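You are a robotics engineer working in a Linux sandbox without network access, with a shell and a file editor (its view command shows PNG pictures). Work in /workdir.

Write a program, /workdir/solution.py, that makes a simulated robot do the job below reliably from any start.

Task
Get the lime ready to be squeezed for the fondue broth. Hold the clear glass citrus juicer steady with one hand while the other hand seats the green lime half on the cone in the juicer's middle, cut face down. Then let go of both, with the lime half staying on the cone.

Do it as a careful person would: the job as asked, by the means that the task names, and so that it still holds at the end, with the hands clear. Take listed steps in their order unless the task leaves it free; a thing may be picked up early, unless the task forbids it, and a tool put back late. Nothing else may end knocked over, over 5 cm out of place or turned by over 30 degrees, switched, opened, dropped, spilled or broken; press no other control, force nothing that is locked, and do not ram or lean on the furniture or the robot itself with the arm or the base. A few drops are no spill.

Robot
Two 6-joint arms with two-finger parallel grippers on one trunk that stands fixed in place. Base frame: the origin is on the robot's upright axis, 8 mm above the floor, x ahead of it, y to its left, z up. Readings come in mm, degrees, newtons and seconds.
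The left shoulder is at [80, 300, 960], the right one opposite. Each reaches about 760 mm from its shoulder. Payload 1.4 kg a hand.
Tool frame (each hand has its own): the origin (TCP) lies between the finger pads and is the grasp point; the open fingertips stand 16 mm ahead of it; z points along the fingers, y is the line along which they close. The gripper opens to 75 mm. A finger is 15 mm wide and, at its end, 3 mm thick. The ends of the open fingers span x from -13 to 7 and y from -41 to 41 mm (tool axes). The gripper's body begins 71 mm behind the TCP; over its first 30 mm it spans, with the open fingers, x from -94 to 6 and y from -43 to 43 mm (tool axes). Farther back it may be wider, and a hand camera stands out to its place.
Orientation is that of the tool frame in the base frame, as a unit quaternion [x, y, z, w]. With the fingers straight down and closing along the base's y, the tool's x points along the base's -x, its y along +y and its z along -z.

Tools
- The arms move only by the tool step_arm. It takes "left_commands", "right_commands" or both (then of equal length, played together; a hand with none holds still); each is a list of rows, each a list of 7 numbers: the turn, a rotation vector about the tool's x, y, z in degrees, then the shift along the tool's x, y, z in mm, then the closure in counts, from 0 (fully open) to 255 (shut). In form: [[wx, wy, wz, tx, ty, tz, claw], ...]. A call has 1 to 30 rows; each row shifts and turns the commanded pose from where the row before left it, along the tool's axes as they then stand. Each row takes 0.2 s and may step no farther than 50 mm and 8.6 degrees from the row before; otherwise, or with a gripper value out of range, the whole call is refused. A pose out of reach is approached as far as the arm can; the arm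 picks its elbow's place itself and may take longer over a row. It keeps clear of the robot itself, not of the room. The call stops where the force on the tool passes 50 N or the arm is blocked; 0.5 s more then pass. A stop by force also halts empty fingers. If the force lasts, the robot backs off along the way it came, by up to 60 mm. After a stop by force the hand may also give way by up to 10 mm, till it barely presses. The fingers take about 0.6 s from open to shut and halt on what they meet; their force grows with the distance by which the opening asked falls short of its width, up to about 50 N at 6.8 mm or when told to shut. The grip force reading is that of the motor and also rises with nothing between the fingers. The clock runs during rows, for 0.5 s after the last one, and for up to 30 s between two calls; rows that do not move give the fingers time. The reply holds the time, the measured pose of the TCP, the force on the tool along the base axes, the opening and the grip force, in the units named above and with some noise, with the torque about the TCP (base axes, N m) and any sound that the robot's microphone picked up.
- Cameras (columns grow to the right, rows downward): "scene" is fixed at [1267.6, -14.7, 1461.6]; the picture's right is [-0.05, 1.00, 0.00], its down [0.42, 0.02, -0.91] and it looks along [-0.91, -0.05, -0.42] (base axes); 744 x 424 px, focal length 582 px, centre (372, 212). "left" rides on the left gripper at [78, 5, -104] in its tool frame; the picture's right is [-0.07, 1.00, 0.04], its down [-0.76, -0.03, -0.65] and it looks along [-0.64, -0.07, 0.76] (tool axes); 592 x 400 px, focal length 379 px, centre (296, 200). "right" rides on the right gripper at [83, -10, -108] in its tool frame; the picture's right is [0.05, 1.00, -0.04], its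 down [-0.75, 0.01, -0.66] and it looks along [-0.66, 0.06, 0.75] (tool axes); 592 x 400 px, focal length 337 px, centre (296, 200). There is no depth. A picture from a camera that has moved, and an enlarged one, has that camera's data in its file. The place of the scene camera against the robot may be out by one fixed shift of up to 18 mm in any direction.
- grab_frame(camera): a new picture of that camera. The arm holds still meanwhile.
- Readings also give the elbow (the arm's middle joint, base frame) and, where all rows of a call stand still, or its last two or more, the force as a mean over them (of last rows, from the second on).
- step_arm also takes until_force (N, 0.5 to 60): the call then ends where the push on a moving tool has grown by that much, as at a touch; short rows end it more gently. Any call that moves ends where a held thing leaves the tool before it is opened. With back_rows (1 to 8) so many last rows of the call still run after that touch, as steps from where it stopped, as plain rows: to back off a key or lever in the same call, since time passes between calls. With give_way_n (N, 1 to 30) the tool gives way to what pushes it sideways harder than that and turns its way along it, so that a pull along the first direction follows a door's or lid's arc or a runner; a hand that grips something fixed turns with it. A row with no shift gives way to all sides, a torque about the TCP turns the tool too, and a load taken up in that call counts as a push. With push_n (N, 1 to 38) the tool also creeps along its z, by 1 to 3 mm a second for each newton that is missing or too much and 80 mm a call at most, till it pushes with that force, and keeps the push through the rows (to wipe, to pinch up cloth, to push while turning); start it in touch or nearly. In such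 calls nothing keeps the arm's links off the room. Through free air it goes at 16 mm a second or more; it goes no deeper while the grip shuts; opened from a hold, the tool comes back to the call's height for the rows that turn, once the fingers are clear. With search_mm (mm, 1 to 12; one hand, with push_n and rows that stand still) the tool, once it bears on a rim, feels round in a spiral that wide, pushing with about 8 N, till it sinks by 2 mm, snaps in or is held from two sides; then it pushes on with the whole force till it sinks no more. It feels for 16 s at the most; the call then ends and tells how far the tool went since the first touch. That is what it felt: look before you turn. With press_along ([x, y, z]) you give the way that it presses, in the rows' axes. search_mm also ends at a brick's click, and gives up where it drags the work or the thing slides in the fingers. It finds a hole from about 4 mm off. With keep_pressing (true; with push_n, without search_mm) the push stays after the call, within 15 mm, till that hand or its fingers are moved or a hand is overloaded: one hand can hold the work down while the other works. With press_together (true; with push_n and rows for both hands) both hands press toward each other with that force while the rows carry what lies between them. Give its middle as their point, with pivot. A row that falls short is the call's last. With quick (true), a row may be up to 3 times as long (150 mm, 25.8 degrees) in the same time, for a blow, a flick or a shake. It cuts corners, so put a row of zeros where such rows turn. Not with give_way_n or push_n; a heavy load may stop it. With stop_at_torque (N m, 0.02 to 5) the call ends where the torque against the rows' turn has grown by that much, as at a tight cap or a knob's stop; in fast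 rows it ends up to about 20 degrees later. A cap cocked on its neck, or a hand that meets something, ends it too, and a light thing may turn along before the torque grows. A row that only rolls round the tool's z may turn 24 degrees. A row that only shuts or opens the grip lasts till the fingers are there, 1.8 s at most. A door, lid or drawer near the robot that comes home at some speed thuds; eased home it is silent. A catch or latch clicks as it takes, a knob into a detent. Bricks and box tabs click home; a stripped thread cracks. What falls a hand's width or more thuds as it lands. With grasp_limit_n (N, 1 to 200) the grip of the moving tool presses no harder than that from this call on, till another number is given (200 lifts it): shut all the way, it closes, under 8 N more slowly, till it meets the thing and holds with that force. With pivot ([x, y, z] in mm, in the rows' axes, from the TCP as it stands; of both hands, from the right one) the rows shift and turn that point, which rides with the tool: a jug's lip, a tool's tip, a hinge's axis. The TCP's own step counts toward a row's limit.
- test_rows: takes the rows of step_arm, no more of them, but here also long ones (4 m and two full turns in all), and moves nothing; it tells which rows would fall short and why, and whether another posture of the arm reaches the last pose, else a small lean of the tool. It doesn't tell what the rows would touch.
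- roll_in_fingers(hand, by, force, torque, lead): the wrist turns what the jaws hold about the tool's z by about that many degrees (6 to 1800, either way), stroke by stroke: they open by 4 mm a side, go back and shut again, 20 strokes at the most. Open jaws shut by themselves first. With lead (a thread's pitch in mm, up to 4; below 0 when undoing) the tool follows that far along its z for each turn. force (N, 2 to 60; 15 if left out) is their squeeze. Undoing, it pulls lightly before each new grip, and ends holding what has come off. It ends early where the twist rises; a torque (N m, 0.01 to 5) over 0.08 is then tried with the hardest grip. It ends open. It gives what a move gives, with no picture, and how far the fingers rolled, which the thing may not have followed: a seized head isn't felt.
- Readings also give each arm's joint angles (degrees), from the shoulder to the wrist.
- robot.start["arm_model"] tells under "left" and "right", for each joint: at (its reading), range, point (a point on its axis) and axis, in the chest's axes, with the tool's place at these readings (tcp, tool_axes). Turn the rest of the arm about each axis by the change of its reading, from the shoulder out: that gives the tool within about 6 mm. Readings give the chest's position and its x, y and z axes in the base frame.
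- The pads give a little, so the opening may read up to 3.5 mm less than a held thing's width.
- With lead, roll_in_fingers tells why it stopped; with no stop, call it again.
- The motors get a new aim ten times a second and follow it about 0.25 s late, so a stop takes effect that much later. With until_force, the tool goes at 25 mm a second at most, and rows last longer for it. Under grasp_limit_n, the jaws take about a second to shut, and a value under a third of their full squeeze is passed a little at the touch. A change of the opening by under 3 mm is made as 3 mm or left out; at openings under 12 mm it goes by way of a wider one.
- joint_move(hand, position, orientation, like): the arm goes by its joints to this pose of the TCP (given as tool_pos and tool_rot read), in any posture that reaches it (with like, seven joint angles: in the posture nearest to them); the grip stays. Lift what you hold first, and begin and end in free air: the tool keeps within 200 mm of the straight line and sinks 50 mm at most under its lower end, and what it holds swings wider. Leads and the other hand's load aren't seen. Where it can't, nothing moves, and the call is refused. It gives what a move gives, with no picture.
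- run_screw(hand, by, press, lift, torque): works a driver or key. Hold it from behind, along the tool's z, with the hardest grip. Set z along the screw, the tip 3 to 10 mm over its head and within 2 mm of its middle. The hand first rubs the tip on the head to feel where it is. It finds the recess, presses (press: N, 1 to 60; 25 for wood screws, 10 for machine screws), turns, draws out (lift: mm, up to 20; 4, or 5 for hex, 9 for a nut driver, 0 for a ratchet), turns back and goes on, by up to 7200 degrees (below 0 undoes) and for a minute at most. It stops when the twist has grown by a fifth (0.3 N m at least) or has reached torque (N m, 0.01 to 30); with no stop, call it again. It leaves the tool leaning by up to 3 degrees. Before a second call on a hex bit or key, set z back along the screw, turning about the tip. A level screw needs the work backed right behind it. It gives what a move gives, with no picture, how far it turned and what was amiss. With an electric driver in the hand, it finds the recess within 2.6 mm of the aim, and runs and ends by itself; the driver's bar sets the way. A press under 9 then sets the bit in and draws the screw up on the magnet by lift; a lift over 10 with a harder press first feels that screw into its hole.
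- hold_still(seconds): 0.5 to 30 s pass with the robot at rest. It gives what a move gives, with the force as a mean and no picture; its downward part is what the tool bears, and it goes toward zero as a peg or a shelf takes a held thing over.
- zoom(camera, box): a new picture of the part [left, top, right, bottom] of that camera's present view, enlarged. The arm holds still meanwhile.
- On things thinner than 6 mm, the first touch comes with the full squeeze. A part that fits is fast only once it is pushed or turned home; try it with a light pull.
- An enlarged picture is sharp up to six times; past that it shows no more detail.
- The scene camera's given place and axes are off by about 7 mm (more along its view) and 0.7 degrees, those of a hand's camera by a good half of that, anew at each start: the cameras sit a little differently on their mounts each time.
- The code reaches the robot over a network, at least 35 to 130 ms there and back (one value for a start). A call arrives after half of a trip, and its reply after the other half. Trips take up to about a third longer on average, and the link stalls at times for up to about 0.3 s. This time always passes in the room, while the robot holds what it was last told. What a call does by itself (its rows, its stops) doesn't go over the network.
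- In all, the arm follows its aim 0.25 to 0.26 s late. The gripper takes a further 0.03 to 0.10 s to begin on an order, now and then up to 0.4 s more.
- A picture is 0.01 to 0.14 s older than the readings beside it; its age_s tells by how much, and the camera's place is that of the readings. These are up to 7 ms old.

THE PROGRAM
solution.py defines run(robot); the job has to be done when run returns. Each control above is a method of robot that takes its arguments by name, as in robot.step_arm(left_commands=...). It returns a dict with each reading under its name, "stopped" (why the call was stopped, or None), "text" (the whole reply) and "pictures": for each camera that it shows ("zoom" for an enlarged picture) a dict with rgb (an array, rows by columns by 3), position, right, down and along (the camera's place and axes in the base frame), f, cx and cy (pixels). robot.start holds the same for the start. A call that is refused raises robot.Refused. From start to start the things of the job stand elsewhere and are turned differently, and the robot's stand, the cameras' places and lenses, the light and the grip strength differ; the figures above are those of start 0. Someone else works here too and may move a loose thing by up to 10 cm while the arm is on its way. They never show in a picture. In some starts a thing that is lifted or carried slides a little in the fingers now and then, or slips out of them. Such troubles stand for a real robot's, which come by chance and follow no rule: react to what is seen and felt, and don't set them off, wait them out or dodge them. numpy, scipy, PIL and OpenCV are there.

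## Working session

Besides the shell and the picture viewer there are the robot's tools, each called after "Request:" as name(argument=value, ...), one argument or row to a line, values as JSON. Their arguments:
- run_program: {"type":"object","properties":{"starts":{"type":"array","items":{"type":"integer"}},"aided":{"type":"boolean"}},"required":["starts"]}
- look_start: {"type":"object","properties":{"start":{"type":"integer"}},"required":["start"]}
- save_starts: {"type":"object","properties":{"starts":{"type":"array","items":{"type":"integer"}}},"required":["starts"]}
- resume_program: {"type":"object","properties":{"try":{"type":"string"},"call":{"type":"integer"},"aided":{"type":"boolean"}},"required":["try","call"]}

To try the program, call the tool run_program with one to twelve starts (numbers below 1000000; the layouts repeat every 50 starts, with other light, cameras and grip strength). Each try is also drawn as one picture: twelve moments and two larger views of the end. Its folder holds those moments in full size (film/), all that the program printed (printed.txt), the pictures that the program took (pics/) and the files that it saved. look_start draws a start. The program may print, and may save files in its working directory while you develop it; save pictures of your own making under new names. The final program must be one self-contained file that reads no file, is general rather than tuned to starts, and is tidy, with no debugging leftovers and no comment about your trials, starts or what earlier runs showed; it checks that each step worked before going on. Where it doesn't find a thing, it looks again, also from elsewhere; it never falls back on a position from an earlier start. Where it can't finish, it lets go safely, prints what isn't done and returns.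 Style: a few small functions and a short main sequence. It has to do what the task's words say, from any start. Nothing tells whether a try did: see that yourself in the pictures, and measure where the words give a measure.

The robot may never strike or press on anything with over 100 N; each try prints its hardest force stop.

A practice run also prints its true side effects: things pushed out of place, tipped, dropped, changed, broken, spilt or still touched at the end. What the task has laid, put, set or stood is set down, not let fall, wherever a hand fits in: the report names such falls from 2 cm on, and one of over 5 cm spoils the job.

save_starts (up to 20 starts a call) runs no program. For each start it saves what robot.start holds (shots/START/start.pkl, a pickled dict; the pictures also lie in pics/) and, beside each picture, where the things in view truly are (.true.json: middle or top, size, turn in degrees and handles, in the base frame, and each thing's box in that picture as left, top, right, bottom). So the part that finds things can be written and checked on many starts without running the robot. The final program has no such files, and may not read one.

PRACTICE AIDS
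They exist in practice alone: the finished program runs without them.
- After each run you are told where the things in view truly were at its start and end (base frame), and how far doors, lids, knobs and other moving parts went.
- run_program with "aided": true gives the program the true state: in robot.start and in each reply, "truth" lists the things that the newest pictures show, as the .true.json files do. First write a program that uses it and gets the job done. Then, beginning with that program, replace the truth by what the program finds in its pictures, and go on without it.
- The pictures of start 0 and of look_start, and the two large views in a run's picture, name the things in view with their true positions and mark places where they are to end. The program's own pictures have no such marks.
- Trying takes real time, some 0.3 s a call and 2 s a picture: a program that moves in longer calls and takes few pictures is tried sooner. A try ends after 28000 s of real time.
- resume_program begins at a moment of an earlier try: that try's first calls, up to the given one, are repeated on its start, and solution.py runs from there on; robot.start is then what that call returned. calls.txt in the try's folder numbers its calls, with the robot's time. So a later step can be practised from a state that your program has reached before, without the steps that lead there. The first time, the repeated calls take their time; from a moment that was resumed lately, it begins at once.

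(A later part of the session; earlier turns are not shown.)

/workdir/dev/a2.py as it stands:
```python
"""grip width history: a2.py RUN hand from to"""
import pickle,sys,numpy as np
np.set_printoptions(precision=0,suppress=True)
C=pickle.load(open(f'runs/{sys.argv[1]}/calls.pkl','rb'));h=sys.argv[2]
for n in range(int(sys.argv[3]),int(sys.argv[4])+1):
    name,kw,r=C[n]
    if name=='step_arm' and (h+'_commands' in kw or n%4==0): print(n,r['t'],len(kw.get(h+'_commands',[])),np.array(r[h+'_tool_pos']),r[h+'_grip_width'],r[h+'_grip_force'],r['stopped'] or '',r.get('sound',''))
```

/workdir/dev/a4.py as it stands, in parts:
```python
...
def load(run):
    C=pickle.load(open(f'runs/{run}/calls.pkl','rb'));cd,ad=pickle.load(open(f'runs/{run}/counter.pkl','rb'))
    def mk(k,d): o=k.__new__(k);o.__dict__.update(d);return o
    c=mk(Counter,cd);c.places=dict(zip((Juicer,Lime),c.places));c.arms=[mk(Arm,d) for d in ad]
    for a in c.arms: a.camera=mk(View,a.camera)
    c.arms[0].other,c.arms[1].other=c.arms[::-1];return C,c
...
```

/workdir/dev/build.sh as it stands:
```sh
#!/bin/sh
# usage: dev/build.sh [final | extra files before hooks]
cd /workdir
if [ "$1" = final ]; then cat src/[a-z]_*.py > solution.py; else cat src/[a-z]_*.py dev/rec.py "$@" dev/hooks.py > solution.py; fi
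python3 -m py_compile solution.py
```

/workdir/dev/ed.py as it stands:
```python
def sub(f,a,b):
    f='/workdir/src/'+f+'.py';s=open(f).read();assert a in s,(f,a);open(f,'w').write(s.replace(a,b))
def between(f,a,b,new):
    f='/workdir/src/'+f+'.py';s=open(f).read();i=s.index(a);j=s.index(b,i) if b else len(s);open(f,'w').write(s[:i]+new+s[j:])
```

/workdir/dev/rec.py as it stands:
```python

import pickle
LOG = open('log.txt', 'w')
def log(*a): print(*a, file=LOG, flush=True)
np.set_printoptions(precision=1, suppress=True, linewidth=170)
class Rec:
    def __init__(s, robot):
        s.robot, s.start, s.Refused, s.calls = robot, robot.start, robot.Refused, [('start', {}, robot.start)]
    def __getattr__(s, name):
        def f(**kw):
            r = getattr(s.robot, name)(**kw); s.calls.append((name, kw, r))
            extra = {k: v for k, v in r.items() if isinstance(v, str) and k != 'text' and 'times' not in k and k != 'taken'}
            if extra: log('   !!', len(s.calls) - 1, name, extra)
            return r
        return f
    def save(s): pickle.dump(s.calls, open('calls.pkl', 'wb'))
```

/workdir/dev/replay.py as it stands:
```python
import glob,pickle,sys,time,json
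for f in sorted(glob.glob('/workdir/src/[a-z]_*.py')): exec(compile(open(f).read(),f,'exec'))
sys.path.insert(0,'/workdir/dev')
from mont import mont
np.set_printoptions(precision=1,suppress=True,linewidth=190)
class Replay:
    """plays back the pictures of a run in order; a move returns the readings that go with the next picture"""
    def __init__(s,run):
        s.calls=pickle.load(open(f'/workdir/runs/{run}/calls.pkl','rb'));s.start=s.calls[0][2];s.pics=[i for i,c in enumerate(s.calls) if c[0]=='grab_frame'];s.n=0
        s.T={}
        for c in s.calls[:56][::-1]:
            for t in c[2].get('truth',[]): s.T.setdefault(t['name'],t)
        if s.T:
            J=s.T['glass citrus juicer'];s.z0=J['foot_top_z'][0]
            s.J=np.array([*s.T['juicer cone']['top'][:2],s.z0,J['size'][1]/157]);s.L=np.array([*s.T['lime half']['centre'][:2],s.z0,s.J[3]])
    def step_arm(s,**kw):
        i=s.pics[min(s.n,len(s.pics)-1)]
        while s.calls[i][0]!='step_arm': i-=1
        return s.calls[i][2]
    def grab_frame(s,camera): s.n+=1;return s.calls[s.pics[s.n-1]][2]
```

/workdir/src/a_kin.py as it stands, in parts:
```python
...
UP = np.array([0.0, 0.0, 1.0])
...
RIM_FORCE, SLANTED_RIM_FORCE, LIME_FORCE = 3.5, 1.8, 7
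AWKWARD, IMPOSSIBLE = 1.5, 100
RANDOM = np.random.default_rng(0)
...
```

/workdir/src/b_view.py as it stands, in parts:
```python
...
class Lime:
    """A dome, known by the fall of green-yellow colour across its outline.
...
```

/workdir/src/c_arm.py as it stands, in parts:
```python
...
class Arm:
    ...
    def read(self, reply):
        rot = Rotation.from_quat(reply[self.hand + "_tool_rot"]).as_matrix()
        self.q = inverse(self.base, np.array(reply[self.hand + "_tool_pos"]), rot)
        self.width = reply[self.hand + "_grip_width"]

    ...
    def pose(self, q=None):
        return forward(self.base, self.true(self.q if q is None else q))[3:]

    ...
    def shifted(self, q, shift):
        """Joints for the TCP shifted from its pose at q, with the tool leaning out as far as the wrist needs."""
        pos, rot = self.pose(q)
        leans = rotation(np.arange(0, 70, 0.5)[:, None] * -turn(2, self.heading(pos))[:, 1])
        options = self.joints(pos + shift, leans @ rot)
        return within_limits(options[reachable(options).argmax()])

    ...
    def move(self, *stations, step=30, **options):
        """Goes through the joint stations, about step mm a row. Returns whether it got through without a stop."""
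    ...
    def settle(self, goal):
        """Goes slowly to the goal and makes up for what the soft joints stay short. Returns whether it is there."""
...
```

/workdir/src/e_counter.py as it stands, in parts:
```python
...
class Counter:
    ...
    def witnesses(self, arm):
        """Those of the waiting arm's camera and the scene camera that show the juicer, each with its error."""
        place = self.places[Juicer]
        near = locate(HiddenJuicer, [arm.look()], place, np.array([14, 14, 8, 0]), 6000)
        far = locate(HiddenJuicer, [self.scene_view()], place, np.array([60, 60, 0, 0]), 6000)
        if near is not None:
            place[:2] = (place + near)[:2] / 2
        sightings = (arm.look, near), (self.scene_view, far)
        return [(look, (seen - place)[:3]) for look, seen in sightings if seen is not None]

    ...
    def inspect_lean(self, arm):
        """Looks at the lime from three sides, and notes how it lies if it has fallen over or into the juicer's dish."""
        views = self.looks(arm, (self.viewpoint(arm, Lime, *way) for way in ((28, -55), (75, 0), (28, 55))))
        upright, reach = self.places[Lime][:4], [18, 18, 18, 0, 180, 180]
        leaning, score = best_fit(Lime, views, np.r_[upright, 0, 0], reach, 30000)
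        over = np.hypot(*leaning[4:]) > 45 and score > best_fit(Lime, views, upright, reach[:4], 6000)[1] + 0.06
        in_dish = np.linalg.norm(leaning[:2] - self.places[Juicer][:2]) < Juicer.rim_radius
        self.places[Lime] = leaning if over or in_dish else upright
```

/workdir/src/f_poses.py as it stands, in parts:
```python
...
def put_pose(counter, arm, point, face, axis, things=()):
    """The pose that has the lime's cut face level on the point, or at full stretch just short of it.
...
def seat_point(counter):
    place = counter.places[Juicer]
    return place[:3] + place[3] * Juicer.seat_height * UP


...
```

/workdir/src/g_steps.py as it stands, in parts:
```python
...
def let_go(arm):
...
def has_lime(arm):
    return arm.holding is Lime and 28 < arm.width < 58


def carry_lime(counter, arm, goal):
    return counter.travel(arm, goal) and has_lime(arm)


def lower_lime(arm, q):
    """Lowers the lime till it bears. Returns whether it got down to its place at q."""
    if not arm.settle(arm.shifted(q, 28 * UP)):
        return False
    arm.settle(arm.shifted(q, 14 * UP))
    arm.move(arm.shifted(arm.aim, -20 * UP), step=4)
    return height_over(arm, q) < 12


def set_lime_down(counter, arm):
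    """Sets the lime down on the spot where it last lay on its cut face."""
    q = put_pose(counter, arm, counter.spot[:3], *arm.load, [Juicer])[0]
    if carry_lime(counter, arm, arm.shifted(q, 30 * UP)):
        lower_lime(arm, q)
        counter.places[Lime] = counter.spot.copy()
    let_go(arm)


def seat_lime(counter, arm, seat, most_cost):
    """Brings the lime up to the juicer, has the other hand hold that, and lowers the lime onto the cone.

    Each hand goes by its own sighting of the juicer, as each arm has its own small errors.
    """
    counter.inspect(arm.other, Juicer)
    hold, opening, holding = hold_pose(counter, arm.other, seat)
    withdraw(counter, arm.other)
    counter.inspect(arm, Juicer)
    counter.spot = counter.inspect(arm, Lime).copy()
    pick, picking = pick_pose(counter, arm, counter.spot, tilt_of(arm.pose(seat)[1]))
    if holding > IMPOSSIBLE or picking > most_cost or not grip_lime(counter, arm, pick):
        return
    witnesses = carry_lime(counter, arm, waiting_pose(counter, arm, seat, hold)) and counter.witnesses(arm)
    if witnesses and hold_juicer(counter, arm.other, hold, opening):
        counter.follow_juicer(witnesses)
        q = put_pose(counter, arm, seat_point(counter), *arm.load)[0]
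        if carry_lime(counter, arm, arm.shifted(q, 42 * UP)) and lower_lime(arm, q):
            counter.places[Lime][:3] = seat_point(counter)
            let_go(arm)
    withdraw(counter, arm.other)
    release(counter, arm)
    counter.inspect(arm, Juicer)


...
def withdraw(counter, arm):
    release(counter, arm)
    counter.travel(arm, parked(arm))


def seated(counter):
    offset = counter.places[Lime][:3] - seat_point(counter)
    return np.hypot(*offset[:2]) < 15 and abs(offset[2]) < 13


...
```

View /workdir/runs/040_start83/film.png

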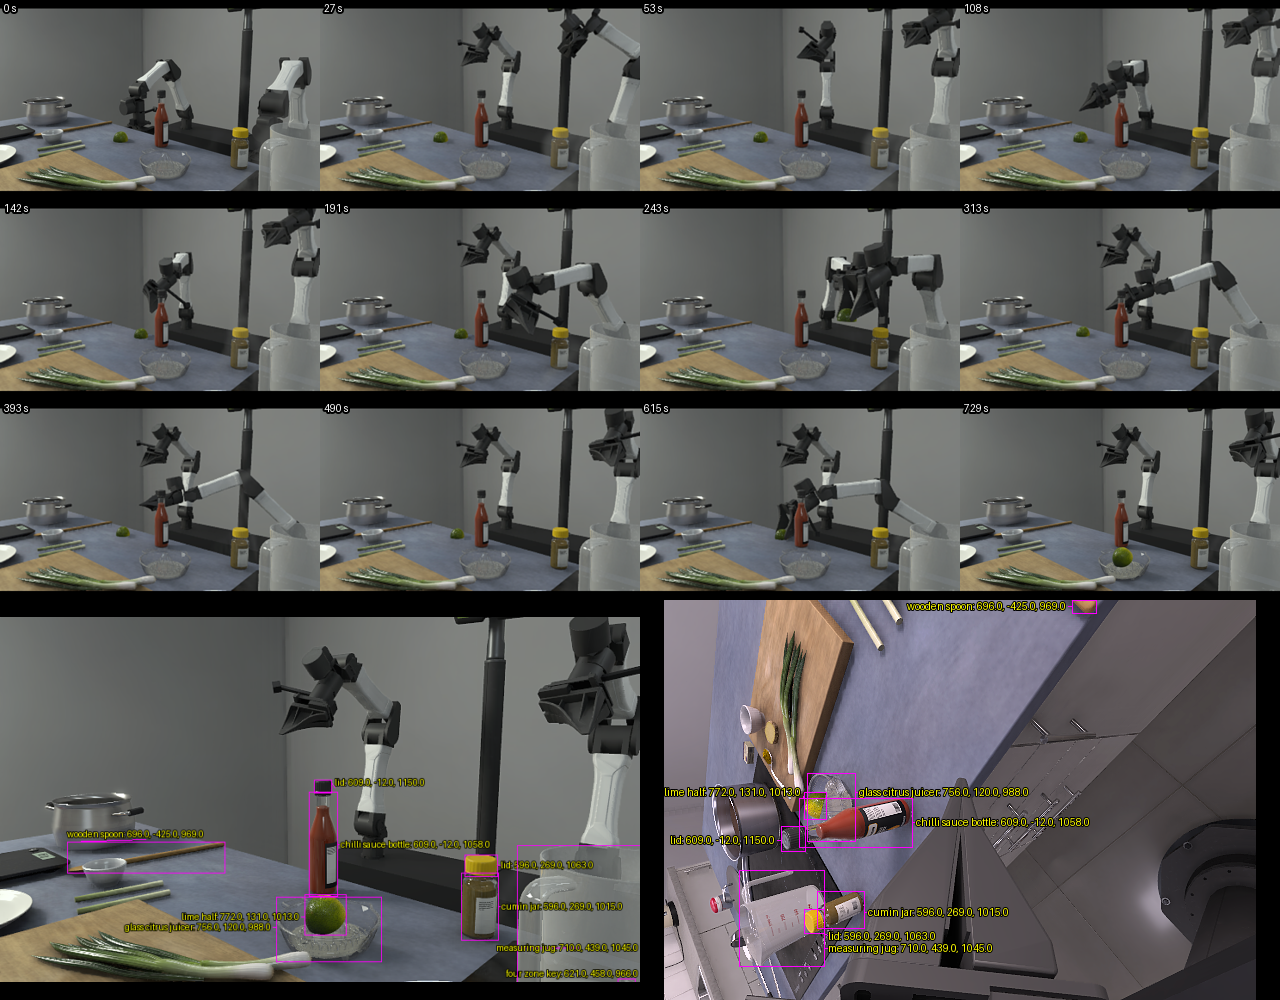

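```bash
cd /workdir && python3 dev/a2.py runs/040_start80 right 100 142 | cut -c1-600; grep -E "seating_cost|press_pose|put_pose" runs/040_start133/log.txt | cut -c1-110; echo; grep -E "seating_cost|press_pose|put_pose" runs/040_start83/log.txt | grep -v inf | cut -c1-110; tail -22 runs/040_start83/log.txt | cut -c1-200; cat dev/b8.py
```

```text
77 put_pose left cost 5.12 tilt 68 slope 14 q4 3 q5 17
77 press_pose right cost 83.00 tilt 82 slope 82 q4 -38 q5 99
77 seating_cost left 92.62
77 put_pose right cost inf tilt 0 slope -0 q4 -0 q5 -36
77 press_pose left cost 0.52 tilt 40 slope 39 q4 -4 q5 109
77 seating_cost right inf
77 put_pose left cost 5.12 tilt 68 slope 14 q4 3 q5 17
110 put_pose left cost 5.12 tilt 68 slope 14 q4 3 q5 17
110 press_pose right cost 83.00 tilt 82 slope 82 q4 -38 q5 99
110 seating_cost left 92.62
110 put_pose right cost inf tilt 0 slope -0 q4 -0 q5 -36
110 press_pose left cost 0.52 tilt 40 slope 39 q4 -4 q5 109
110 seating_cost right inf
110 put_pose left cost 5.12 tilt 68 slope 14 q4 3 q5 17
143 put_pose left cost 5.12 tilt 68 slope 14 q4 3 q5 17
143 press_pose right cost 83.00 tilt 82 slope 82 q4 -38 q5 99
143 seating_cost left 92.24
143 put_pose right cost inf tilt 0 slope -0 q4 -0 q5 -36
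143 press_pose left cost 0.52 tilt 40 slope 39 q4 -4 q5 109
143 seating_cost right inf
143 put_pose left cost 5.12 tilt 68 slope 14 q4 3 q5 17
149 press_pose right cost 227.47 tilt 82 slope 82 q4 -37 q5 99
179 put_pose left cost 6.78 tilt 68 slope -28 q4 11 q5 -32
179 press_pose right cost 383.57 tilt 80 slope 76 q4 -37 q5 110
179 seating_cost left 394.48
179 put_pose right cost inf tilt 0 slope -0 q4 -0 q5 -36
179 press_pose left cost 0.40 tilt 44 slope 44 q4 -4 q5 98
179 seating_cost right inf

78 put_pose left cost 3.79 tilt 68 slope 5 q4 3 q5 8
78 press_pose right cost 4.25 tilt 84 slope 78 q4 -38 q5 88
78 seating_cost left 12.54
78 press_pose left cost 0.58 tilt 40 slope 39 q4 -4 q5 109
78 put_pose left cost 3.79 tilt 68 slope 5 q4 3 q5 8
108 put_pose left cost 3.79 tilt 68 slope 5 q4 3 q5 8
108 press_pose right cost 4.25 tilt 84 slope 78 q4 -38 q5 88
108 seating_cost left 12.23
108 press_pose left cost 0.58 tilt 40 slope 39 q4 -4 q5 109
108 put_pose left cost 3.79 tilt 68 slope 5 q4 3 q5 8
114 press_pose right cost 9.72 tilt 82 slope 82 q4 -37 q5 99
145 put_pose left cost 0.28 tilt 62 slope -0 q4 13 q5 -3
179 put_pose left cost 5.51 tilt 72 slope 19 q4 16 q5 18
179 press_pose right cost 56.39 tilt 88 slope 88 q4 -38 q5 94
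179 seating_cost left 66.01
179 press_pose left cost 0.51 tilt 42 slope 41 q4 -4 q5 109
179 put_pose left cost 5.51 tilt 72 slope 19 q4 16 q5 18
185 press_pose right cost 54.22 tilt 88 slope 88 q4 -38 q5 94
234 put_pose left cost 5.00 tilt 70 slope 9 q4 3 q5 13
234 press_pose right cost 8.92 tilt 86 slope 79 q4 -38 q5 86
234 seating_cost left 19.21
234 press_pose left cost 0.50 tilt 42 slope 41 q4 -4 q5 109
234 put_pose left cost 5.00 tilt 70 slope 9 q4 3 q5 13
263 put_pose left cost 5.00 tilt 70 slope 9 q4 3 q5 13
263 press_pose right cost 8.92 tilt 86 slope 79 q4 -38 q5 86
263 seating_cost left 19.21
263 press_pose left cost 0.50 tilt 42 slope 41 q4 -4 q5 109
263 put_pose left cost 5.00 tilt 70 slope 9 q4 3 q5 13
292 put_pose left cost 5.00 tilt 70 slope 9 q4 3 q5 13
292 press_pose right cost 8.92 tilt 86 slope 79 q4 -38 q5 86
292 seating_cost left 19.21
292 press_pose left cost 0.50 tilt 42 slope 41 q4 -4 q5 109
292 put_pose left cost 5.00 tilt 70 slope 9 q4 3 q5 13
298 press_pose right cost 12.02 tilt 86 slope 79 q4 -38 q5 86
340 put_pose left cost 12.94 tilt 74 slope 24 q4 -8 q5 31
305 locate Juicer 2 reach 40.0 0.60 [757.7 128.3 959.1 100.8] err [ 2.7 -3.7 -1.9  0.8]
305 sight handle err -2
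311 locate Lime 2 reach 40.0 0.87 [ 589.8 -125.1  962.1  100.6] err [-1.2  2.9  1.1 -0.2]
311 pick_pose left cost 0.70 tilt 62 slope -0 q4 23 q5 -9
314 locate Lime 1 reach 12 0.75 [ 589.6 -126.   963.6  100.6] err [-1.4  2.   2.6 -0.2]
318 settle left err [ 0.3 -0.6  0.1] L-J [-164. -260.    0.] tiltL 0 J [755. 132. 961.] 0
320 shut left w 50.5 tcp-L [-2.9  2.6 15.1] L-J [-163. -262.    0.] tiltL 0 J [755. 132. 961.] 0
326 locate HiddenJuicer 1 reach 14 0.46 [771.7 114.7 965.9 100.8] err [ 16.7 -17.3   4.9   0.8]
327 locate HiddenJuicer 1 reach 60 0.39 [748.5 123.9 959.1 100.8] err [-6.5 -8.1 -1.9  0.8]
335 settle right err [-1.1  0.8  1.1] L-J [-84. 120. 117.] tiltL 10 J [755. 132. 961.] 0
337 hold_juicer right True open 0 tilt 86 slope 79 q4 -38 q5 86 over 4 w 0.0 L-J [-85. 120. 117.] tiltL 10 J [756. 132. 961.] 0
340 locate HiddenJuicer 2 reach 24 0.42 [767.8 120.9 959.1 100.8] err [ 11.8 -11.1  -1.9   0.8]
340 put_pose left cost 12.94 tilt 74 slope 24 q4 -8 q5 31
344 settle left err [-0.7  1.1 -0.9] L-J [  5. -10.  69.] tiltL 27 J [756. 132. 961.] 0
346 settle left err [ 0.   1.1 -1. ] L-J [  6. -10.  55.] tiltL 26 J [756. 132. 961.] 0
348 before open left w 50.5 7.9 aim-pose [ -3.2  -0.3 -19.5] L-J [  9. -13.  54.] tiltL 26 J [757. 131. 961.] 0
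350 let_go left L-J [15.  1. 35.] tiltL 36 J [757. 130. 961.] 0
351 before open right w 0.0 43.6 aim-pose [ -3.2  -0.  -20.5] L-J [15.  1. 35.] tiltL 36 J [757. 130. 961.] 0
352 let_go right L-J [15.  1. 35.] tiltL 36 J [757. 130. 961.] 0
360 locate Juicer 2 reach 40.0 0.48 [759.4 127.6 959.4 100.6] err [ 2.4 -2.4 -1.6  0.6]
360 sight handle err -2
366 locate Lime 2 reach 40.0 0.49 [773.5 129.3 995.6 100.5] err [ 1.5 -1.7 -0.4 -0.3]
"""top view of posts and arm spheres at hold/seat poses"""
exec(open('dev/a4.py').read().split("if __name")[0])
def parts(c,a,q,o):
    ce,r=a.spheres(q,o);floor=c.z+np.clip(c.depth(ce)+8,-30,0)
    return 'floor %.1f clutter %.1f'%(np.exp((floor+r-ce[:,2])/3)[5:].sum(),nearness(ce,r,c.clutter,True)),[(i,round(float(nearness(ce[i:i+1],r[i],c.clutter,True)),1)) for i in range(len(r)) if nearness(ce[i:i+1],r[i],c.clutter,True)>.3]
if __name__=='__main__':
  ims=[]
  for run in sys.argv[1:]:
    C,c=load(run);l,r=c.arms
    for a in c.arms: a.q=a.aim=parked(a)
    seat,cs=usual_seat_pose(c,l);q,o,ch=hold_pose(c,r,seat);print(run,cs,ch,parts(c,l,seat,65),parts(c,r,q,o),nearness(*r.spheres(q,o),l.obstacle(seat,66)),np.degrees(q))
    im=np.full((700,800,3),255,np.uint8);px=lambda p:(int(400-p[1]),int(900-p[0]))
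    for p in c.posts(Juicer,Lime): cv2.circle(im,px(p),int(p[3]),(0,0,255) if p[2]-c.z>100 else (0,160,0),1)
    for a,qq,oo in((l,seat,65),(r,q,o)):
        for p,rr in zip(*a.spheres(qq,oo)): rr>0 and cv2.circle(im,px(p),int(rr),(255,0,0),1)
    for t in {t['name']:t for x in C for t in x[2].get('truth',[])}.values():
        if 'size' in t and 'centre' in t and t['size'][2]>60 and t['size'][0]<130: cv2.circle(im,px(t['centre']),int(t['size'][0]/2),(0,0,0),2)
    ims.append(im)
  cv2.imwrite('/tmp/m.png',np.hstack(ims))Traceback (most recent call last):
  File "/workdir/dev/a2.py", line 4, in <module>
    C=pickle.load(open(f'runs/{sys.argv[1]}/calls.pkl','rb'));h=sys.argv[2]
                  ~~~~^^^^^^^^^^^^^^^^^^^^^^^^^^^^^^^^^^^^^^
FileNotFoundError: [Errno 2] No such file or directory: 'runs/runs/040_start80/calls.pkl'
```

```bash
cd /workdir && cat > dev/c1.py <<'E'
import glob,pickle,numpy as np
np.set_printoptions(precision=0,suppress=True)
rows=[]
for d in sorted(glob.glob('runs/03[3-9]_*')+glob.glob('runs/04*_*')):
    try: L=pickle.load(open(d+'/loc.pkl','rb'))
    except Exception: continue
    J=[l for l in L if l[1]=='Juicer' and l[5] is not None][-1];M=[l for l in L if l[1]=='Lime' and l[5] is not None][-1]
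    off=M[5][:3]-J[5][:3]-[0,0,30*J[5][3]];tr=M[6][:3]-J[6][:3]-[0,0,30*J[6][3]]
    if np.hypot(*tr[:2])<30: rows.append((np.hypot(*off[:2]),d[5:],off,tr,M[7]['lime half'].get('tilt')))
rows.sort(key=lambda r:-r[0])
for r in rows[:14]: print('%.1f'%r[0],*r[1:])
print(len(rows),np.sort([r[2][2] for r in rows]), sorted(r[4] for r in rows))
E
python3 dev/c1.py
```

```text
14.1 040_start83 [14.  2.  6.] [15.  1.  5.] 36
6.8 039_start68 [ 6.  3. -2.] [0. 1. 0.] 2
6.5 037_start57 [-6. -1.  2.] [ 0. -1.  0.] 2
6.0 037_start65 [-5. -3.  3.] [-1.  0.  0.] 2
5.9 033_start22 [ 6.  0. -2.] [ 1. -1.  0.] 3
5.3 037_start64 [ 4. -3. -5.] [ 0. -1.  0.] 1
4.8 039_start72 [-3.  4.  0.] [0. 0. 0.] 2
3.9 039_start66 [-1. -4.  0.] [ 0.  1. -0.] 2
3.7 039_start76 [-0. -4.  1.] [ 0. -1.  0.] 2
3.6 037_start62 [ 2. -3. -3.] [-1.  0.  0.] 2
3.6 037_start55 [ 2.  3. -3.] [ 0.  0. -0.] 2
3.5 033_start19 [ 3.  1. -4.] [0. 1. 0.] 2
3.4 040_start78 [ 3.  2. -1.] [-1. -1. -0.] 2
3.2 039_start75 [ 3.  2. -4.] [-1. -1. -0.] 2
40 [-5. -4. -4. -3. -3. -3. -3. -3. -3. -3. -3. -3. -2. -2. -2. -2. -2. -2.
 -1. -1. -1. -1. -1. -1. -0. -0.  0.  0.  0.  0.  0.  1.  1.  1.  2.  2.
  2.  3.  3.  6.] [1, 1, 1, 2, 2, 2, 2, 2, 2, 2, 2, 2, 2, 2, 2, 2, 2, 2, 2, 2, 2, 2, 2, 2, 2, 2, 2, 2, 2, 2, 2, 2, 2, 2, 2, 3, 3, 3, 3, 36]
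```

```bash
cd /workdir && python3 dev/a2.py 040_start80 right 100 142 | cut -c1-600; cat > dev/c2.py <<'E'
import glob,re,numpy as np
np.set_printoptions(precision=1,suppress=True)
rows=[]
for d in sorted(glob.glob('runs/03[3-9]_*')+glob.glob('runs/04*_*')):
    if '038' in d: continue
    try: ls=open(d+'/log.txt').readlines()
    except Exception: continue
    st=0
    for l in ls:
        w=l.split();f=lambda k:np.array([float(x) for x in re.search(k+r' \[(.*?)\]',l)[1].split()[:3]])
        if len(w)<4: continue
        if w[1]=='locate' and 'None' not in l:
            if w[2]=='Juicer': J=f('err');H=None
            if w[2]=='Lime' and w[3]=='2': Le=f('err')
            if w[2]=='HiddenJuicer' and w[5]=='14': H=f('err');hs=float(w[6])
            if w[2]=='HiddenJuicer' and w[5]=='24': U=f('err');st=1
        if st==1 and w[1]=='put_pose': t=float(w[6]);st=2
        if st==2 and w[1]=='settle':
            st=0;o=f('L-J')
            if H is not None and abs(o[:2]).max()<30 and abs(J).max()<50: rows.append((d[5:],t,hs,J[:2],H[:2],U[:2],o[:2],Le[:2]))
for r in sorted(rows,key=lambda r:r[1]): print(r[0],r[1],r[2],'J',r[3],'H-J',r[4]-r[3],'o',r[6],'o(w=0)',r[6]-.5*(r[4]-r[3]))
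for lo,hi in((0,50),(50,60),(60,90)):
    R=[r for r in rows if lo<=r[1]<hi]
    print(lo,hi,len(R),[round(float(np.sqrt(np.mean([((r[6]+(w-.5)*(r[4]-r[3]))**2).sum() for r in R]))),1) for w in(0,.25,.5,.75,1)])
E
python3 dev/c2.py
```

```text
100 150.0 3 [ 522. -142.  892.] 75.0 0.1  
101 151.2 3 [ 523. -141.  891.] 75.0 0.1  
102 152.6 4 [ 524. -141.  881.] 75.0 0.0  
103 157.2 10 [ 524. -139.  881.] 43.7 6.9  
105 159.9 6 [ 520. -140.  899.] 40.1 19.6  
106 164.8 20 [461.  99. 958.] 40.9 7.6  
107 165.6 1 [461.  99. 958.] 40.9 8.6  
112 174.3 0 [461.  99. 958.] 40.9 8.8  
117 184.9 1 [461.  99. 958.] 40.9 8.2  
120 189.1 11 [478. 142. 956.] 40.9 8.8  
121 190.7 5 [479. 143. 945.] 40.9 8.0  
122 191.9 3 [479. 144. 943.] 40.9 8.5  
123 193.2 3 [479. 144. 938.] 40.9 7.8  
124 194.4 3 [480. 144. 939.] 40.9 8.4  
125 195.8 4 [481. 144. 929.] 40.9 7.3  
126 197.0 3 [481. 144. 927.] 40.7 7.4  
127 198.8 6 [485. 149. 926.] 40.9 8.4  
132 214.8 30 [ 378. -137. 1145.] 40.9 7.8  
133 221.4 30 [ 488. -151.  998.] 40.1 4.0  
134 223.5 7 [ 523. -142.  915.] 40.1 4.2  
135 224.7 3 [ 523. -141.  913.] 40.1 3.4  
136 225.9 3 [ 524. -141.  909.] 40.1 3.6  
137 227.3 4 [ 524. -140.  898.] 40.1 3.9  
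138 228.5 3 [ 525. -141.  898.] 40.1 4.3  
139 229.7 3 [ 525. -141.  896.] 40.1 3.6  
140 231.6 6 [ 536. -137.  894.] 40.1 3.1  
142 233.3 4 [ 532. -138.  884.] 64.0 0.0  
040_start79 42.0 0.4 J [-3.2 -0.6] H-J [0.4 1.7] o [-4.  2.] o(w=0) [-4.2  1.1]
037_start53 44.0 0.33 J [ 0.3 -0.7] H-J [1.2 3. ] o [ 0. -2.] o(w=0) [-0.6 -3.5]
037_start57 44.0 0.36 J [ 1.6 -0.9] H-J [-6.6 -3.1] o [-3. -4.] o(w=0) [ 0.3 -2.5]
037_start61 44.0 0.4 J [1.7 0.8] H-J [-2.6 -3.5] o [-6. -3.] o(w=0) [-4.7 -1.2]
037_start62 44.0 0.36 J [-0.9  1.9] H-J [-0.5  0.7] o [1. 2.] o(w=0) [1.2 1.6]
037_start63 44.0 0.37 J [ 2.4 -3.6] H-J [0.7 3.9] o [-2.  2.] o(w=0) [-2.4  0.1]
037_start65 44.0 0.37 J [-1.8 -5.5] H-J [0.3 6.1] o [-3.  1.] o(w=0) [-3.1 -2. ]
039_start68 44.0 0.4 J [2.1 4. ] H-J [-0.6 -1.4] o [-3.  2.] o(w=0) [-2.7  2.7]
040_start78 44.0 0.31 J [ 0.9 -1.3] H-J [3.5 5. ] o [-3.  0.] o(w=0) [-4.8 -2.5]
040_start81 44.0 0.35 J [-2.6 -0.7] H-J [-0.3  1.7] o [-2.  2.] o(w=0) [-1.9  1.1]
035_start52 46.0 0.28 J [2.  1.8] H-J [ 0.5 -2.2] o [ 1. -1.] o(w=0) [0.8 0.1]
037_start60 46.0 0.35 J [ 0.2 -0.6] H-J [-6.1  1.1] o [-1. -3.] o(w=0) [ 2.1 -3.5]
039_start56 46.0 0.37 J [ 0.8 -0.4] H-J [0.7 0. ] o [-1.  1.] o(w=0) [-1.4  1. ]
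039_start66 46.0 0.4 J [-0.3 -0.3] H-J [-1.9 -1. ] o [-5.  4.] o(w=0) [-4.   4.5]
039_start75 46.0 0.34 J [ 4.2 -1.9] H-J [-2.6  0.7] o [ 0. -2.] o(w=0) [ 1.3 -2.4]
040_start80 46.0 0.31 J [-3.3 -4. ] H-J [0.  2.9] o [-2.  4.] o(w=0) [-2.   2.5]
037_start54 48.0 0.42 J [3.3 1.7] H-J [-2.6 -1. ] o [-2. -9.] o(w=0) [-0.7 -8.5]
037_start55 48.0 0.29 J [-0.4  1.1] H-J [-0.9  2.2] o [-1.  0.] o(w=0) [-0.6 -1.1]
037_start58 48.0 0.29 J [ 2.3 -3.4] H-J [2.3 2.7] o [-4.  6.] o(w=0) [-5.2  4.7]
037_start64 48.0 0.36 J [2.7 0.7] H-J [2.9 1.1] o [ 4. -5.] o(w=0) [ 2.6 -5.5]
039_start67 48.0 0.36 J [3.5 1.9] H-J [-5.4 -5.4] o [-3. -2.] o(w=0) [-0.3  0.7]
039_start72 48.0 0.33 J [2.1 2.9] H-J [-2.  -4.1] o [-5.  8.] o(w=0) [-4.  10.1]
040_start70 48.0 0.37 J [5.4 0.7] H-J [-6.1 -2.1] o [1. 5.] o(w=0) [4.1 6. ]
040_start71 48.0 0.44 J [ 0.8 -2.1] H-J [-1.4  2.3] o [-4.  2.] o(w=0) [-3.3  0.8]
040_start82 48.0 0.39 J [ 1.2 -0.1] H-J [2.4 3. ] o [0. 1.] o(w=0) [-1.2 -0.5]
039_start84 50.0 0.41 J [-0.2 -0.9] H-J [-1.6  2.1] o [-3.  1.] o(w=0) [-2.2 -0.1]
040_start74 52.0 0.39 J [4.3 1.2] H-J [-1.8 -3.4] o [0. 0.] o(w=0) [0.9 1.7]
039_start59 54.0 0.39 J [2.1 1.6] H-J [0.8 1.3] o [ 5. -4.] o(w=0) [ 4.6 -4.7]
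040_start77 56.0 0.3 J [2.4 1.8] H-J [-1.2  2.8] o [5. 7.] o(w=0) [5.6 5.6]
037_start50 58.0 0.33 J [ 3.9 -1.5] H-J [-0.5  4.4] o [1. 0.] o(w=0) [ 1.2 -2.2]
039_start76 60.0 0.4 J [ 1.4 -3.3] H-J [0.3 3.6] o [-2. -7.] o(w=0) [-2.1 -8.8]
039_start73 64.0 0.37 J [4.5 3.9] H-J [-5.8  0.4] o [ 5. -3.] o(w=0) [ 7.9 -3.2]
039_start69 66.0 0.43 J [2.1 8. ] H-J [ 1.5 -1.8] o [-3. -2.] o(w=0) [-3.8 -1.1]
040_start119 68.0 0.24 J [ 2.6 10. ] H-J [12.6  5.2] o [7. 8.] o(w=0) [0.7 5.4]
040_start83 74.0 0.46 J [ 2.7 -3.7] H-J [ 14.  -13.6] o [  5. -10.] o(w=0) [-2.  -3.2]
0 50 25 [4.7, 4.6, 4.7, 5.0, 5.5]
50 60 5 [4.9, 4.9, 5.0, 5.3, 5.6]
60 90 5 [6.5, 6.9, 8.2, 10.2, 12.4]
```

```bash
cd /workdir && cat > dev/c3.py <<'E'
import glob,re,pickle,numpy as np
np.set_printoptions(precision=1,suppress=True)
rows=[]
for d in sorted(glob.glob('runs/03[0-9]_*')+glob.glob('runs/04*_*')):
    if '038' in d: continue
    try: ls=open(d+'/log.txt').readlines()
    except Exception: continue
    st=0;C=None
    for l in ls:
        w=l.split();f=lambda k:np.array([float(x) for x in re.search(k+r' \[(.*?)\]',l)[1].split()[:3]])
        if len(w)<5: continue
        if w[1]=='shut' and float(w[4])>30: w0=float(w[4]);h=w[2]
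        if w[1]=='locate' and w[2]=='HiddenJuicer' and w[5]=='24': st=1
        if st==1 and w[1]=='put_pose': t=float(w[6]);st=2
        if st==2 and w[1]=='settle':
            st=0;o=f('L-J');s=f(' J')[2]/965
            C=C or pickle.load(open(d+'/calls.pkl','rb'))
            rows.append((round(o[2]-30*s-28-f('err')[2]),d[5:].replace('_start','/'),t,round(C[int(w[0])][2][h+'_grip_width']-w0,1)))
print(sorted(rows))
E
python3 dev/c3.py
```

```text
[(-12, '040/80', 46.0, -2.8), (-8, '039/59', 54.0, 0.0), (-6, '039/56', 46.0, -0.3), (-6, '040/77', 56.0, 0.0), (-5, '037/54', 48.0, 0.7), (-5, '039/73', 64.0, 0.0), (-4, '039/66', 46.0, 0.0), (-4, '040/70', 48.0, 0.0), (-3, '037/57', 44.0, 0.0), (-3, '037/60', 46.0, 0.0), (-3, '037/61', 44.0, -0.3), (-3, '039/72', 48.0, -1.9), (-2, '037/50', 58.0, 0.0), (-2, '037/55', 48.0, -0.5), (0, '035/52', 46.0, -0.3), (0, '037/63', 44.0, 0.0), (0, '037/64', 48.0, 0.0), (0, '037/65', 44.0, 0.0), (0, '039/68', 44.0, 0.0), (0, '039/76', 60.0, -0.2), (0, '039/84', 50.0, 0.0), (0, '040/74', 52.0, 0.0), (0, '040/79', 42.0, 0.0), (0, '040/82', 48.0, 0.0), (1, '037/53', 44.0, -0.2), (1, '039/69', 66.0, 0.0), (1, '039/75', 46.0, 0.0), (1, '040/71', 48.0, 0.0), (1, '040/81', 44.0, 0.0), (2, '037/62', 44.0, 0.0), (2, '039/67', 48.0, 0.0), (3, '037/58', 48.0, 0.0), (3, '040/78', 44.0, 0.0), (4, '040/119', 68.0, -1.1), (12, '040/83', 74.0, 0.0)]
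```

```bash
cd /workdir && OMP_NUM_THREADS=1 python3 dev/b8.py 040_start133 040_start83 2>&1 | cut -c1-400; cat dev/a4.py | head -20
```

```text
040_start133 5.115138038680586 86.00487990010602 ('floor 0.9 clutter 0.1', []) ('floor 1.1 clutter 64.1', [(11, 1.3), (12, 1.9), (15, 32.5), (16, 28.0), (20, 0.3)]) 4.916435139383242 [ 40.  68.  39. -10. -38.  99.]
040_start83 3.7912895271323688 7.25217151840496 ('floor 0.5 clutter 0.0', []) ('floor 0.4 clutter 0.9', [(16, 0.5)]) 1.9879211381166322 [ 40.  67.  41. -14. -38.  88.]
"""commanded path vs juicer: a4.py RUN hand from to"""
import glob,pickle,sys
exec(''.join(open(f).read() for f in sorted(glob.glob('src/[a-z]_*.py'))))
np.set_printoptions(precision=0,suppress=True,linewidth=200)
def load(run):
    C=pickle.load(open(f'runs/{run}/calls.pkl','rb'));cd,ad=pickle.load(open(f'runs/{run}/counter.pkl','rb'))
    def mk(k,d): o=k.__new__(k);o.__dict__.update(d);return o
    c=mk(Counter,cd);c.places=dict(zip((Juicer,Lime),c.places));c.arms=[mk(Arm,d) for d in ad]
    for a in c.arms: a.camera=mk(View,a.camera)
    c.arms[0].other,c.arms[1].other=c.arms[::-1];return C,c
if __name__=='__main__':
    C,c=load(sys.argv[1]);h=sys.argv[2];a=c.arms[h=='right'];T={}
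    p=np.array(C[0][2][h+'_tool_pos']);R=Rotation.from_quat(C[0][2][h+'_tool_rot'])
    for n,(name,kw,r) in enumerate(C):
        Q=[]
        for w in kw.get(h+'_commands',[]): p=p+R.apply(w[3:6]);R=R*Rotation.from_rotvec(w[:3],degrees=True);Q.append(inverse(a.base,p,R.as_matrix()))
        if Q and int(sys.argv[3])<=n<=int(sys.argv[4]):
            J=np.array([*T['juicer cone']['top'][:2],T['glass citrus juicer']['foot_top_z'][0]]);a.read(r)
            print(n,len(Q),'aim',*[a.pose(q)[0]-J for q in Q[::-3][:4][::-1]],'is',a.pose()[0]-J,'t%.0f'%np.degrees(tilt_of(a.pose()[1])),np.degrees(Q[-1]),np.degrees(a.q-Q[-1])*10,'REACH'*('out of reach' in r['text']))
        if Q and (r['stopped'] or 'out of reach' in r['text']): p=np.array(r[h+'_tool_pos']);R=Rotation.from_quat(r[h+'_tool_rot'])
```

View /tmp/m.png

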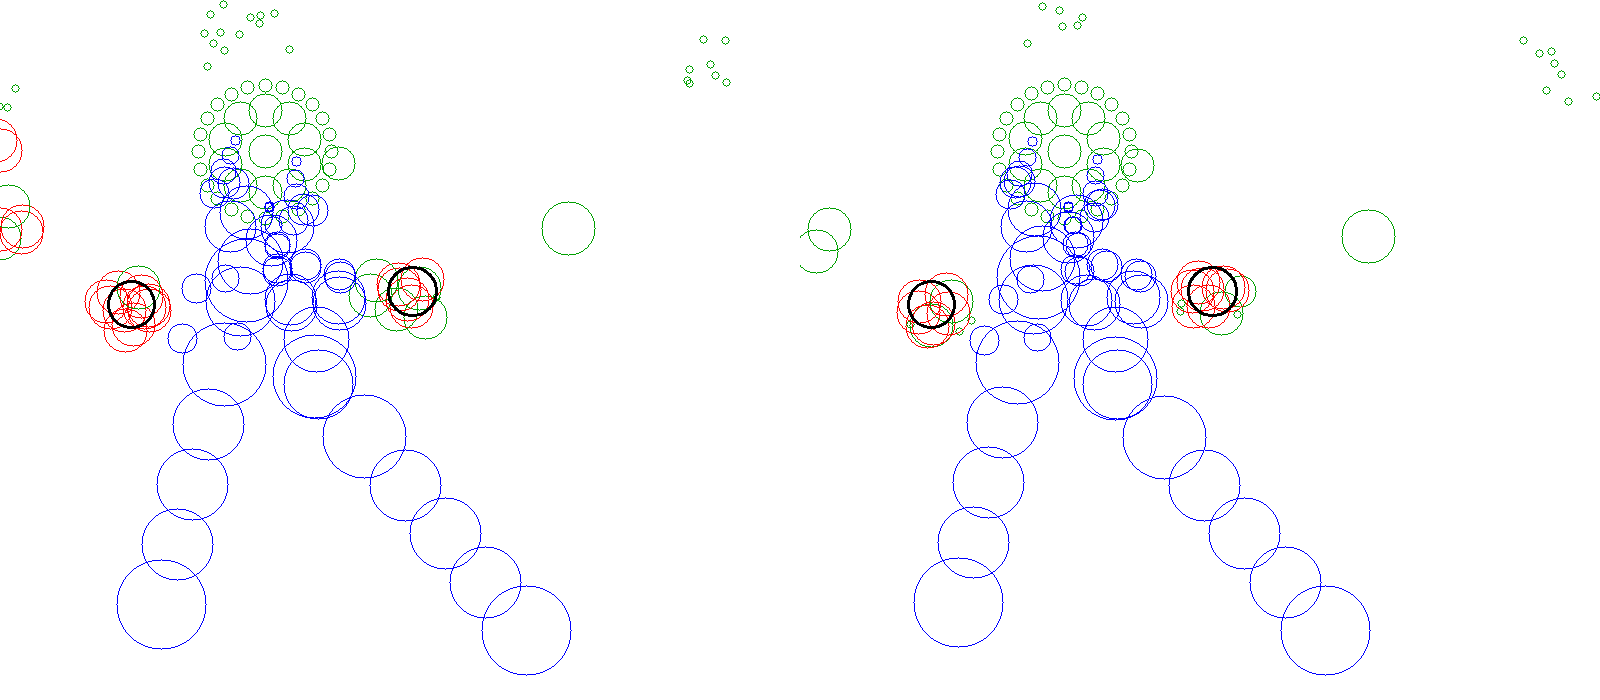

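```bash
cd /workdir && python3 - <<'E'
import sys
sys.path.insert(0,'dev')
from ed import *
sub('a_kin','AWKWARD, IMPOSSIBLE = 1.5, 100','AWKWARD, IMPOSSIBLE = 1.5, 500')
sub('e_counter','''        if near is not None:
            place[:2] = (place + near)[:2] / 2
''','')
sub('e_counter','''        self.places[Lime] = leaning if over or in_dish else upright''','''        self.places[Lime] = leaning if score > Lime.sure and (over or in_dish) else upright''')
between('g_steps','def lower_lime','def seat_lime','''def put_lime(counter, arm, point, things=()):
    """Lowers the lime onto the point till it bears, and lets go. Lifts it again if it sticks on the way down."""
    q = put_pose(counter, arm, point, *arm.load, things)[0]
    if not carry_lime(counter, arm, arm.shifted(q, 46 * UP)):
        return
    if arm.settle(arm.shifted(q, 28 * UP)):
        arm.settle(arm.shifted(q, 14 * UP))
        arm.move(arm.shifted(arm.aim, -20 * UP), step=4)
    pos, rot = arm.pose()
    if np.linalg.norm(pos + rot @ arm.load[0] - point) < 19:
        counter.places[Lime] = np.r_[point, counter.spot[3]]
        let_go(arm)
    else:
        arm.move(arm.shifted(q, 46 * UP), step=6)


''')
between('g_steps','        q = put_pose(counter, arm, seat_point(counter), *arm.load)[0]','    withdraw(counter, arm.other)\n    release','        put_lime(counter, arm, seat_point(counter))\n')
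sub('g_steps','''        set_lime_down(counter, arm)
    elif arm.holding:''','''        put_lime(counter, arm, counter.spot[:3], [Juicer])
    if arm.holding:''')
E
cat > dev/c4.py <<'E'
"""face - point at the moment of letting go"""
import glob,re,numpy as np
for d in sorted(glob.glob('runs/03[3-9]_*')+glob.glob('runs/04*_*')):
    ls=open(d+'/log.txt').readlines()
    for i,l in enumerate(ls):
        if 'before open' in l and float(l.split()[5])>38 and 'settle' in ls[i-1]: print(d[5:].replace('_start','/'),[round(float(x)) for x in re.search(r'aim-pose \[(.*?)\]',l)[1].split()],end='; ')
E
python3 dev/c4.py; grep -h "inspect_lean" runs/038*/log.txt | head -30 | tr '\n' ';'
```

```text
033/19 [-1, 4, -8]; 033/22 [-6, 9, -30]; 033/31 [-2, -1, -10]; 033/33 [0, 0, -2]; 033/6 [0, 4, -7]; 033/9 [0, 0, 2]; Traceback (most recent call last):
  File "/workdir/dev/c4.py", line 4, in <module>
    ls=open(d+'/log.txt').readlines()
       ~~~~^^^^^^^^^^^^^^
FileNotFoundError: [Errno 2] No such file or directory: 'runs/034_start51/log.txt'
```

```bash
cd /workdir && python3 - <<'E'
import sys
sys.path.insert(0,'dev')
from ed import *
between('g_steps','def put_lime','def seat_lime','''def put_lime(counter, arm, point, things=()):
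    """Lowers the lime onto the point till it bears and, if it has got down there, lets go of it."""
    q = put_pose(counter, arm, point, *arm.load, things)[0]
    if carry_lime(counter, arm, arm.shifted(q, 45 * UP)) and arm.settle(arm.shifted(q, 28 * UP)):
        arm.settle(arm.shifted(q, 14 * UP))
        arm.move(arm.shifted(arm.aim, -20 * UP), step=4)
        pos, rot = arm.pose()
        if (pos + rot @ arm.load[0] - point)[2] < 18:
            counter.places[Lime] = np.r_[point, counter.spot[3]]
            let_go(arm)


''')
sub('g_steps','''        put_lime(counter, arm, seat_point(counter))
''','''        put_lime(counter, arm, seat_point(counter))
        if has_lime(arm):
            arm.move(arm.shifted(arm.q, 40 * UP), step=6)
''')
E
cat > dev/c5.py <<'E'
import glob,pickle,sys
exec(''.join(open(f).read() for f in sorted(glob.glob('src/[a-z]_*.py'))))
E
sed -i 's/np.hypot(\*offset\[:2\]) < 15 and abs(offset\[2\]) < 13/np.hypot(*offset[:2]) < 11 and abs(offset[2]) < 11/' src/g_steps.py; grep -n "offset\[:2\]" src/g_steps.py; grep -h "lean" runs/038*/log.txt | cut -c1-150| head; ls dev; cat dev/dry.py
```

```text
126:    return np.hypot(*offset[:2]) < 11 and abs(offset[2]) < 11
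143 locate Lime 3 reach 18 0.68 [562.8  61.2 973.9  99.3] err [0.8 1.2 2.4 2.3] lean 32 [22.7 22.8] true 36
153 locate Lime 3 reach 18 0.75 [564.1  60.5 971.5  99.3] err [ 2.1  0.5 -0.   2.3] lean 33 [27.6 18.7] true 36
156 locate Lime 1 reach 12 0.77 [561.6  61.4 973.7  99.3] err [-0.4  1.4  2.2  2.3] lean 33 [27.6 18.7] true 36
182 locate Lime 3 reach 18 0.68 [598.6  70.4 969.8  96.9] err [ 5.6  1.4  2.3 -0.1] lean 104 [103.7   6. ] true 99
192 locate Lime 3 reach 18 0.65 [596.1  71.5 972.2  96.9] err [ 3.1  2.5  4.7 -0.1] lean 108 [107.9  11. ] true 99
196 locate Lime 1 reach 12 0.80 [599.   68.1 969.2  96.9] err [ 6.  -0.9  1.7 -0.1] lean 108 [107.9  11. ] true 99
230 locate Lime 3 reach 18 0.76 [ 516.1 -171.7  935.1   99.3] err [  4.1   3.3 -11.4   2.3] lean 135 [-55.8 123.4] true 0
240 locate Lime 3 reach 18 0.84 [ 512.1 -174.6  945.6   99.3] err [ 0.1  0.4 -0.9  2.3] lean 1 [ 0.6 -1.2] true 0
273 locate Lime 3 reach 18 0.83 [ 510.8 -173.8  943.    99.3] err [ 1.8  0.2 -3.5  2.3] lean 5 [-3.1 -4.3] true 0
339 locate Lime 3 reach 18 0.87 [587.8 -55.5 946.2  99.1] err [ 0.8 -0.5 -0.3  2.1] lean 4 [ 3.2 -2.6] true 0
C.pkl
D.pkl
JC.pkl
LS.pkl
S
T.pkl
U.pkl
V
V.pkl
a1.py
a2.py
a3.py
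a4.py
a5.py
a6.py
a7.py
b1.py
b2.py
b3.py
b4.py
b5.py
b6.py
b7.py
b8.py
build.sh
c1.py
c2.py
c3.py
c4.py
c5.py
cal.pkl
dry.py
dry2.py
e1.py
e2.py
e3.py
e4.py
e5.py
ed.py
hooks.py
inhand.py
kin.py
kin0.py
lib.py
lib0.py
load.py
m0.png
m1.png
m2.png
mkres.py
mont.py
rec.py
replay.py
res.py
sum.py
summ.py
t1.py
t10.py
t2.py
t3.py
t4.py
t5.py
t6.py
t7.py
t8.py
t9.py
top.py
u1.py
u2.py
u3.py
u4.py
u5.py
u6.py
u7.py
u8.py
v.png
v1.py
v2.py
v3.py
v4.py
v5.py
v6.py
v7.py
w1.py
w2.py
w3.py
w4.py
w5.py
w6.py
w7.py
w8.py
w9.py
x1.py
x2.py
x3.py
x4.py
x5.py
x6.py
x7.py
x8.py
x9.py
y1.py
y2.py
y3.py
y4.py
y5.py
y6.py
z1.py
z10.py
z11.py
z12.py
z2.py
z3.py
z4.py
z5.py
z6.py
z7.py
z8.py
z9.py
"""dry run of solution.py (dev build): recorded survey, then a kinematic fake robot with perfect sight"""
import os,sys,pickle,runpy
os.makedirs('/tmp/dry',exist_ok=True);os.chdir('/tmp/dry')
exec(open('/workdir/dev/replay.py').read())
src=open('/workdir/solution.py').read();G={'__name__':'<run_path>'}
i=src.find('\nimport pickle\n');i=len(src) if i<0 else i
exec(compile(src[:i],'solution.py','exec'),G)
class Fake(Replay):
    class Refused(Exception): pass
    state=None
    def step_arm(s,**kw):
        if s.n<24: s.state=dict(super().step_arm(**kw));return s.state
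        h='left' if 'left_commands' in kw else 'right';rows=np.array(kw[h+'_commands']);assert len(rows)<=30 and np.linalg.norm(rows[:,:3],axis=1).max()<8.6 and np.linalg.norm(rows[:,3:6],axis=1).max()<50
        p0=p=np.array(s.state[h+'_tool_pos']);R=Rotation.from_quat(s.state[h+'_tool_rot'])
        for r in rows: p=p+R.apply(r[3:6]);R=R*Rotation.from_rotvec(r[:3],degrees=True)
        w=(255-r[6])/3.4;w0=s.state[h+'_grip_width']
        if w==0:
            w=w0 if w0 in(47,6) else 47 if np.linalg.norm(p0-s.L[:3])<50 else 6 if np.linalg.norm(p0-s.J[:3])<100 and p0[2]<s.J[2]+60 else 0
            if w==47: s.L[:3]+=p-p0
        elif w0==47: s.L[:3]=s.J[:3]+30*UP if np.linalg.norm((s.L-s.J)[:2])<40 else [*s.L[:2],s.z0]
        s.state={**s.state,h+'_tool_pos':p,h+'_tool_rot':R.as_quat(),h+'_grip_width':w};return s.state
    def grab_frame(s,camera):
        if s.n<24: return super().grab_frame(camera)
        s.n+=1;return s.start
    def zoom(s,**k): return {'pictures':{'zoom':s.start['pictures']['scene']}}
R=Fake(sys.argv[1] if sys.argv[1:] else '009_start1');real=G['locate']
def fake(thing,views,guess,reach,*a):
    if R.n<=24: return real(thing,views,guess,reach,*a)
    p=(R.L if thing is G['Lime'] else R.J).copy();return p if (abs(p-guess)[:3]<reach[:3]+3).all() else None
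G['locate']=fake;exec(compile(src[i:],'hooks','exec'),G);t=time.process_time();G['run'](R);print('cpu',time.process_time()-t)
```

```bash
cd /workdir && dev/build.sh && OMP_NUM_THREADS=1 python3 dev/dry.py 2>&1 | tail -5; tail -5 /tmp/dry/log.txt | cut -c1-150
```

```text
The lime half sits on the cone.
cpu 43.608584427000004
136 before open left w 6 41.5 aim-pose [ 0.4 -2.5 -1.1] L-J [  95. -231.    0.] tiltL 0 J [444. 211. 977.] 0
138 let_go left L-J [  95. -231.    0.] tiltL 0 J [444. 211. 977.] 0
145 locate Juicer 2 reach 40.0 0.02 [444. 211. 977. 100.] err [0. 0. 0. 0.]
145 sight handle err -66
151 locate Lime 2 reach 40.0 -0.00 [ 444.  211. 1007.  100.] err [-95.  231.   30.   -0.8]
```

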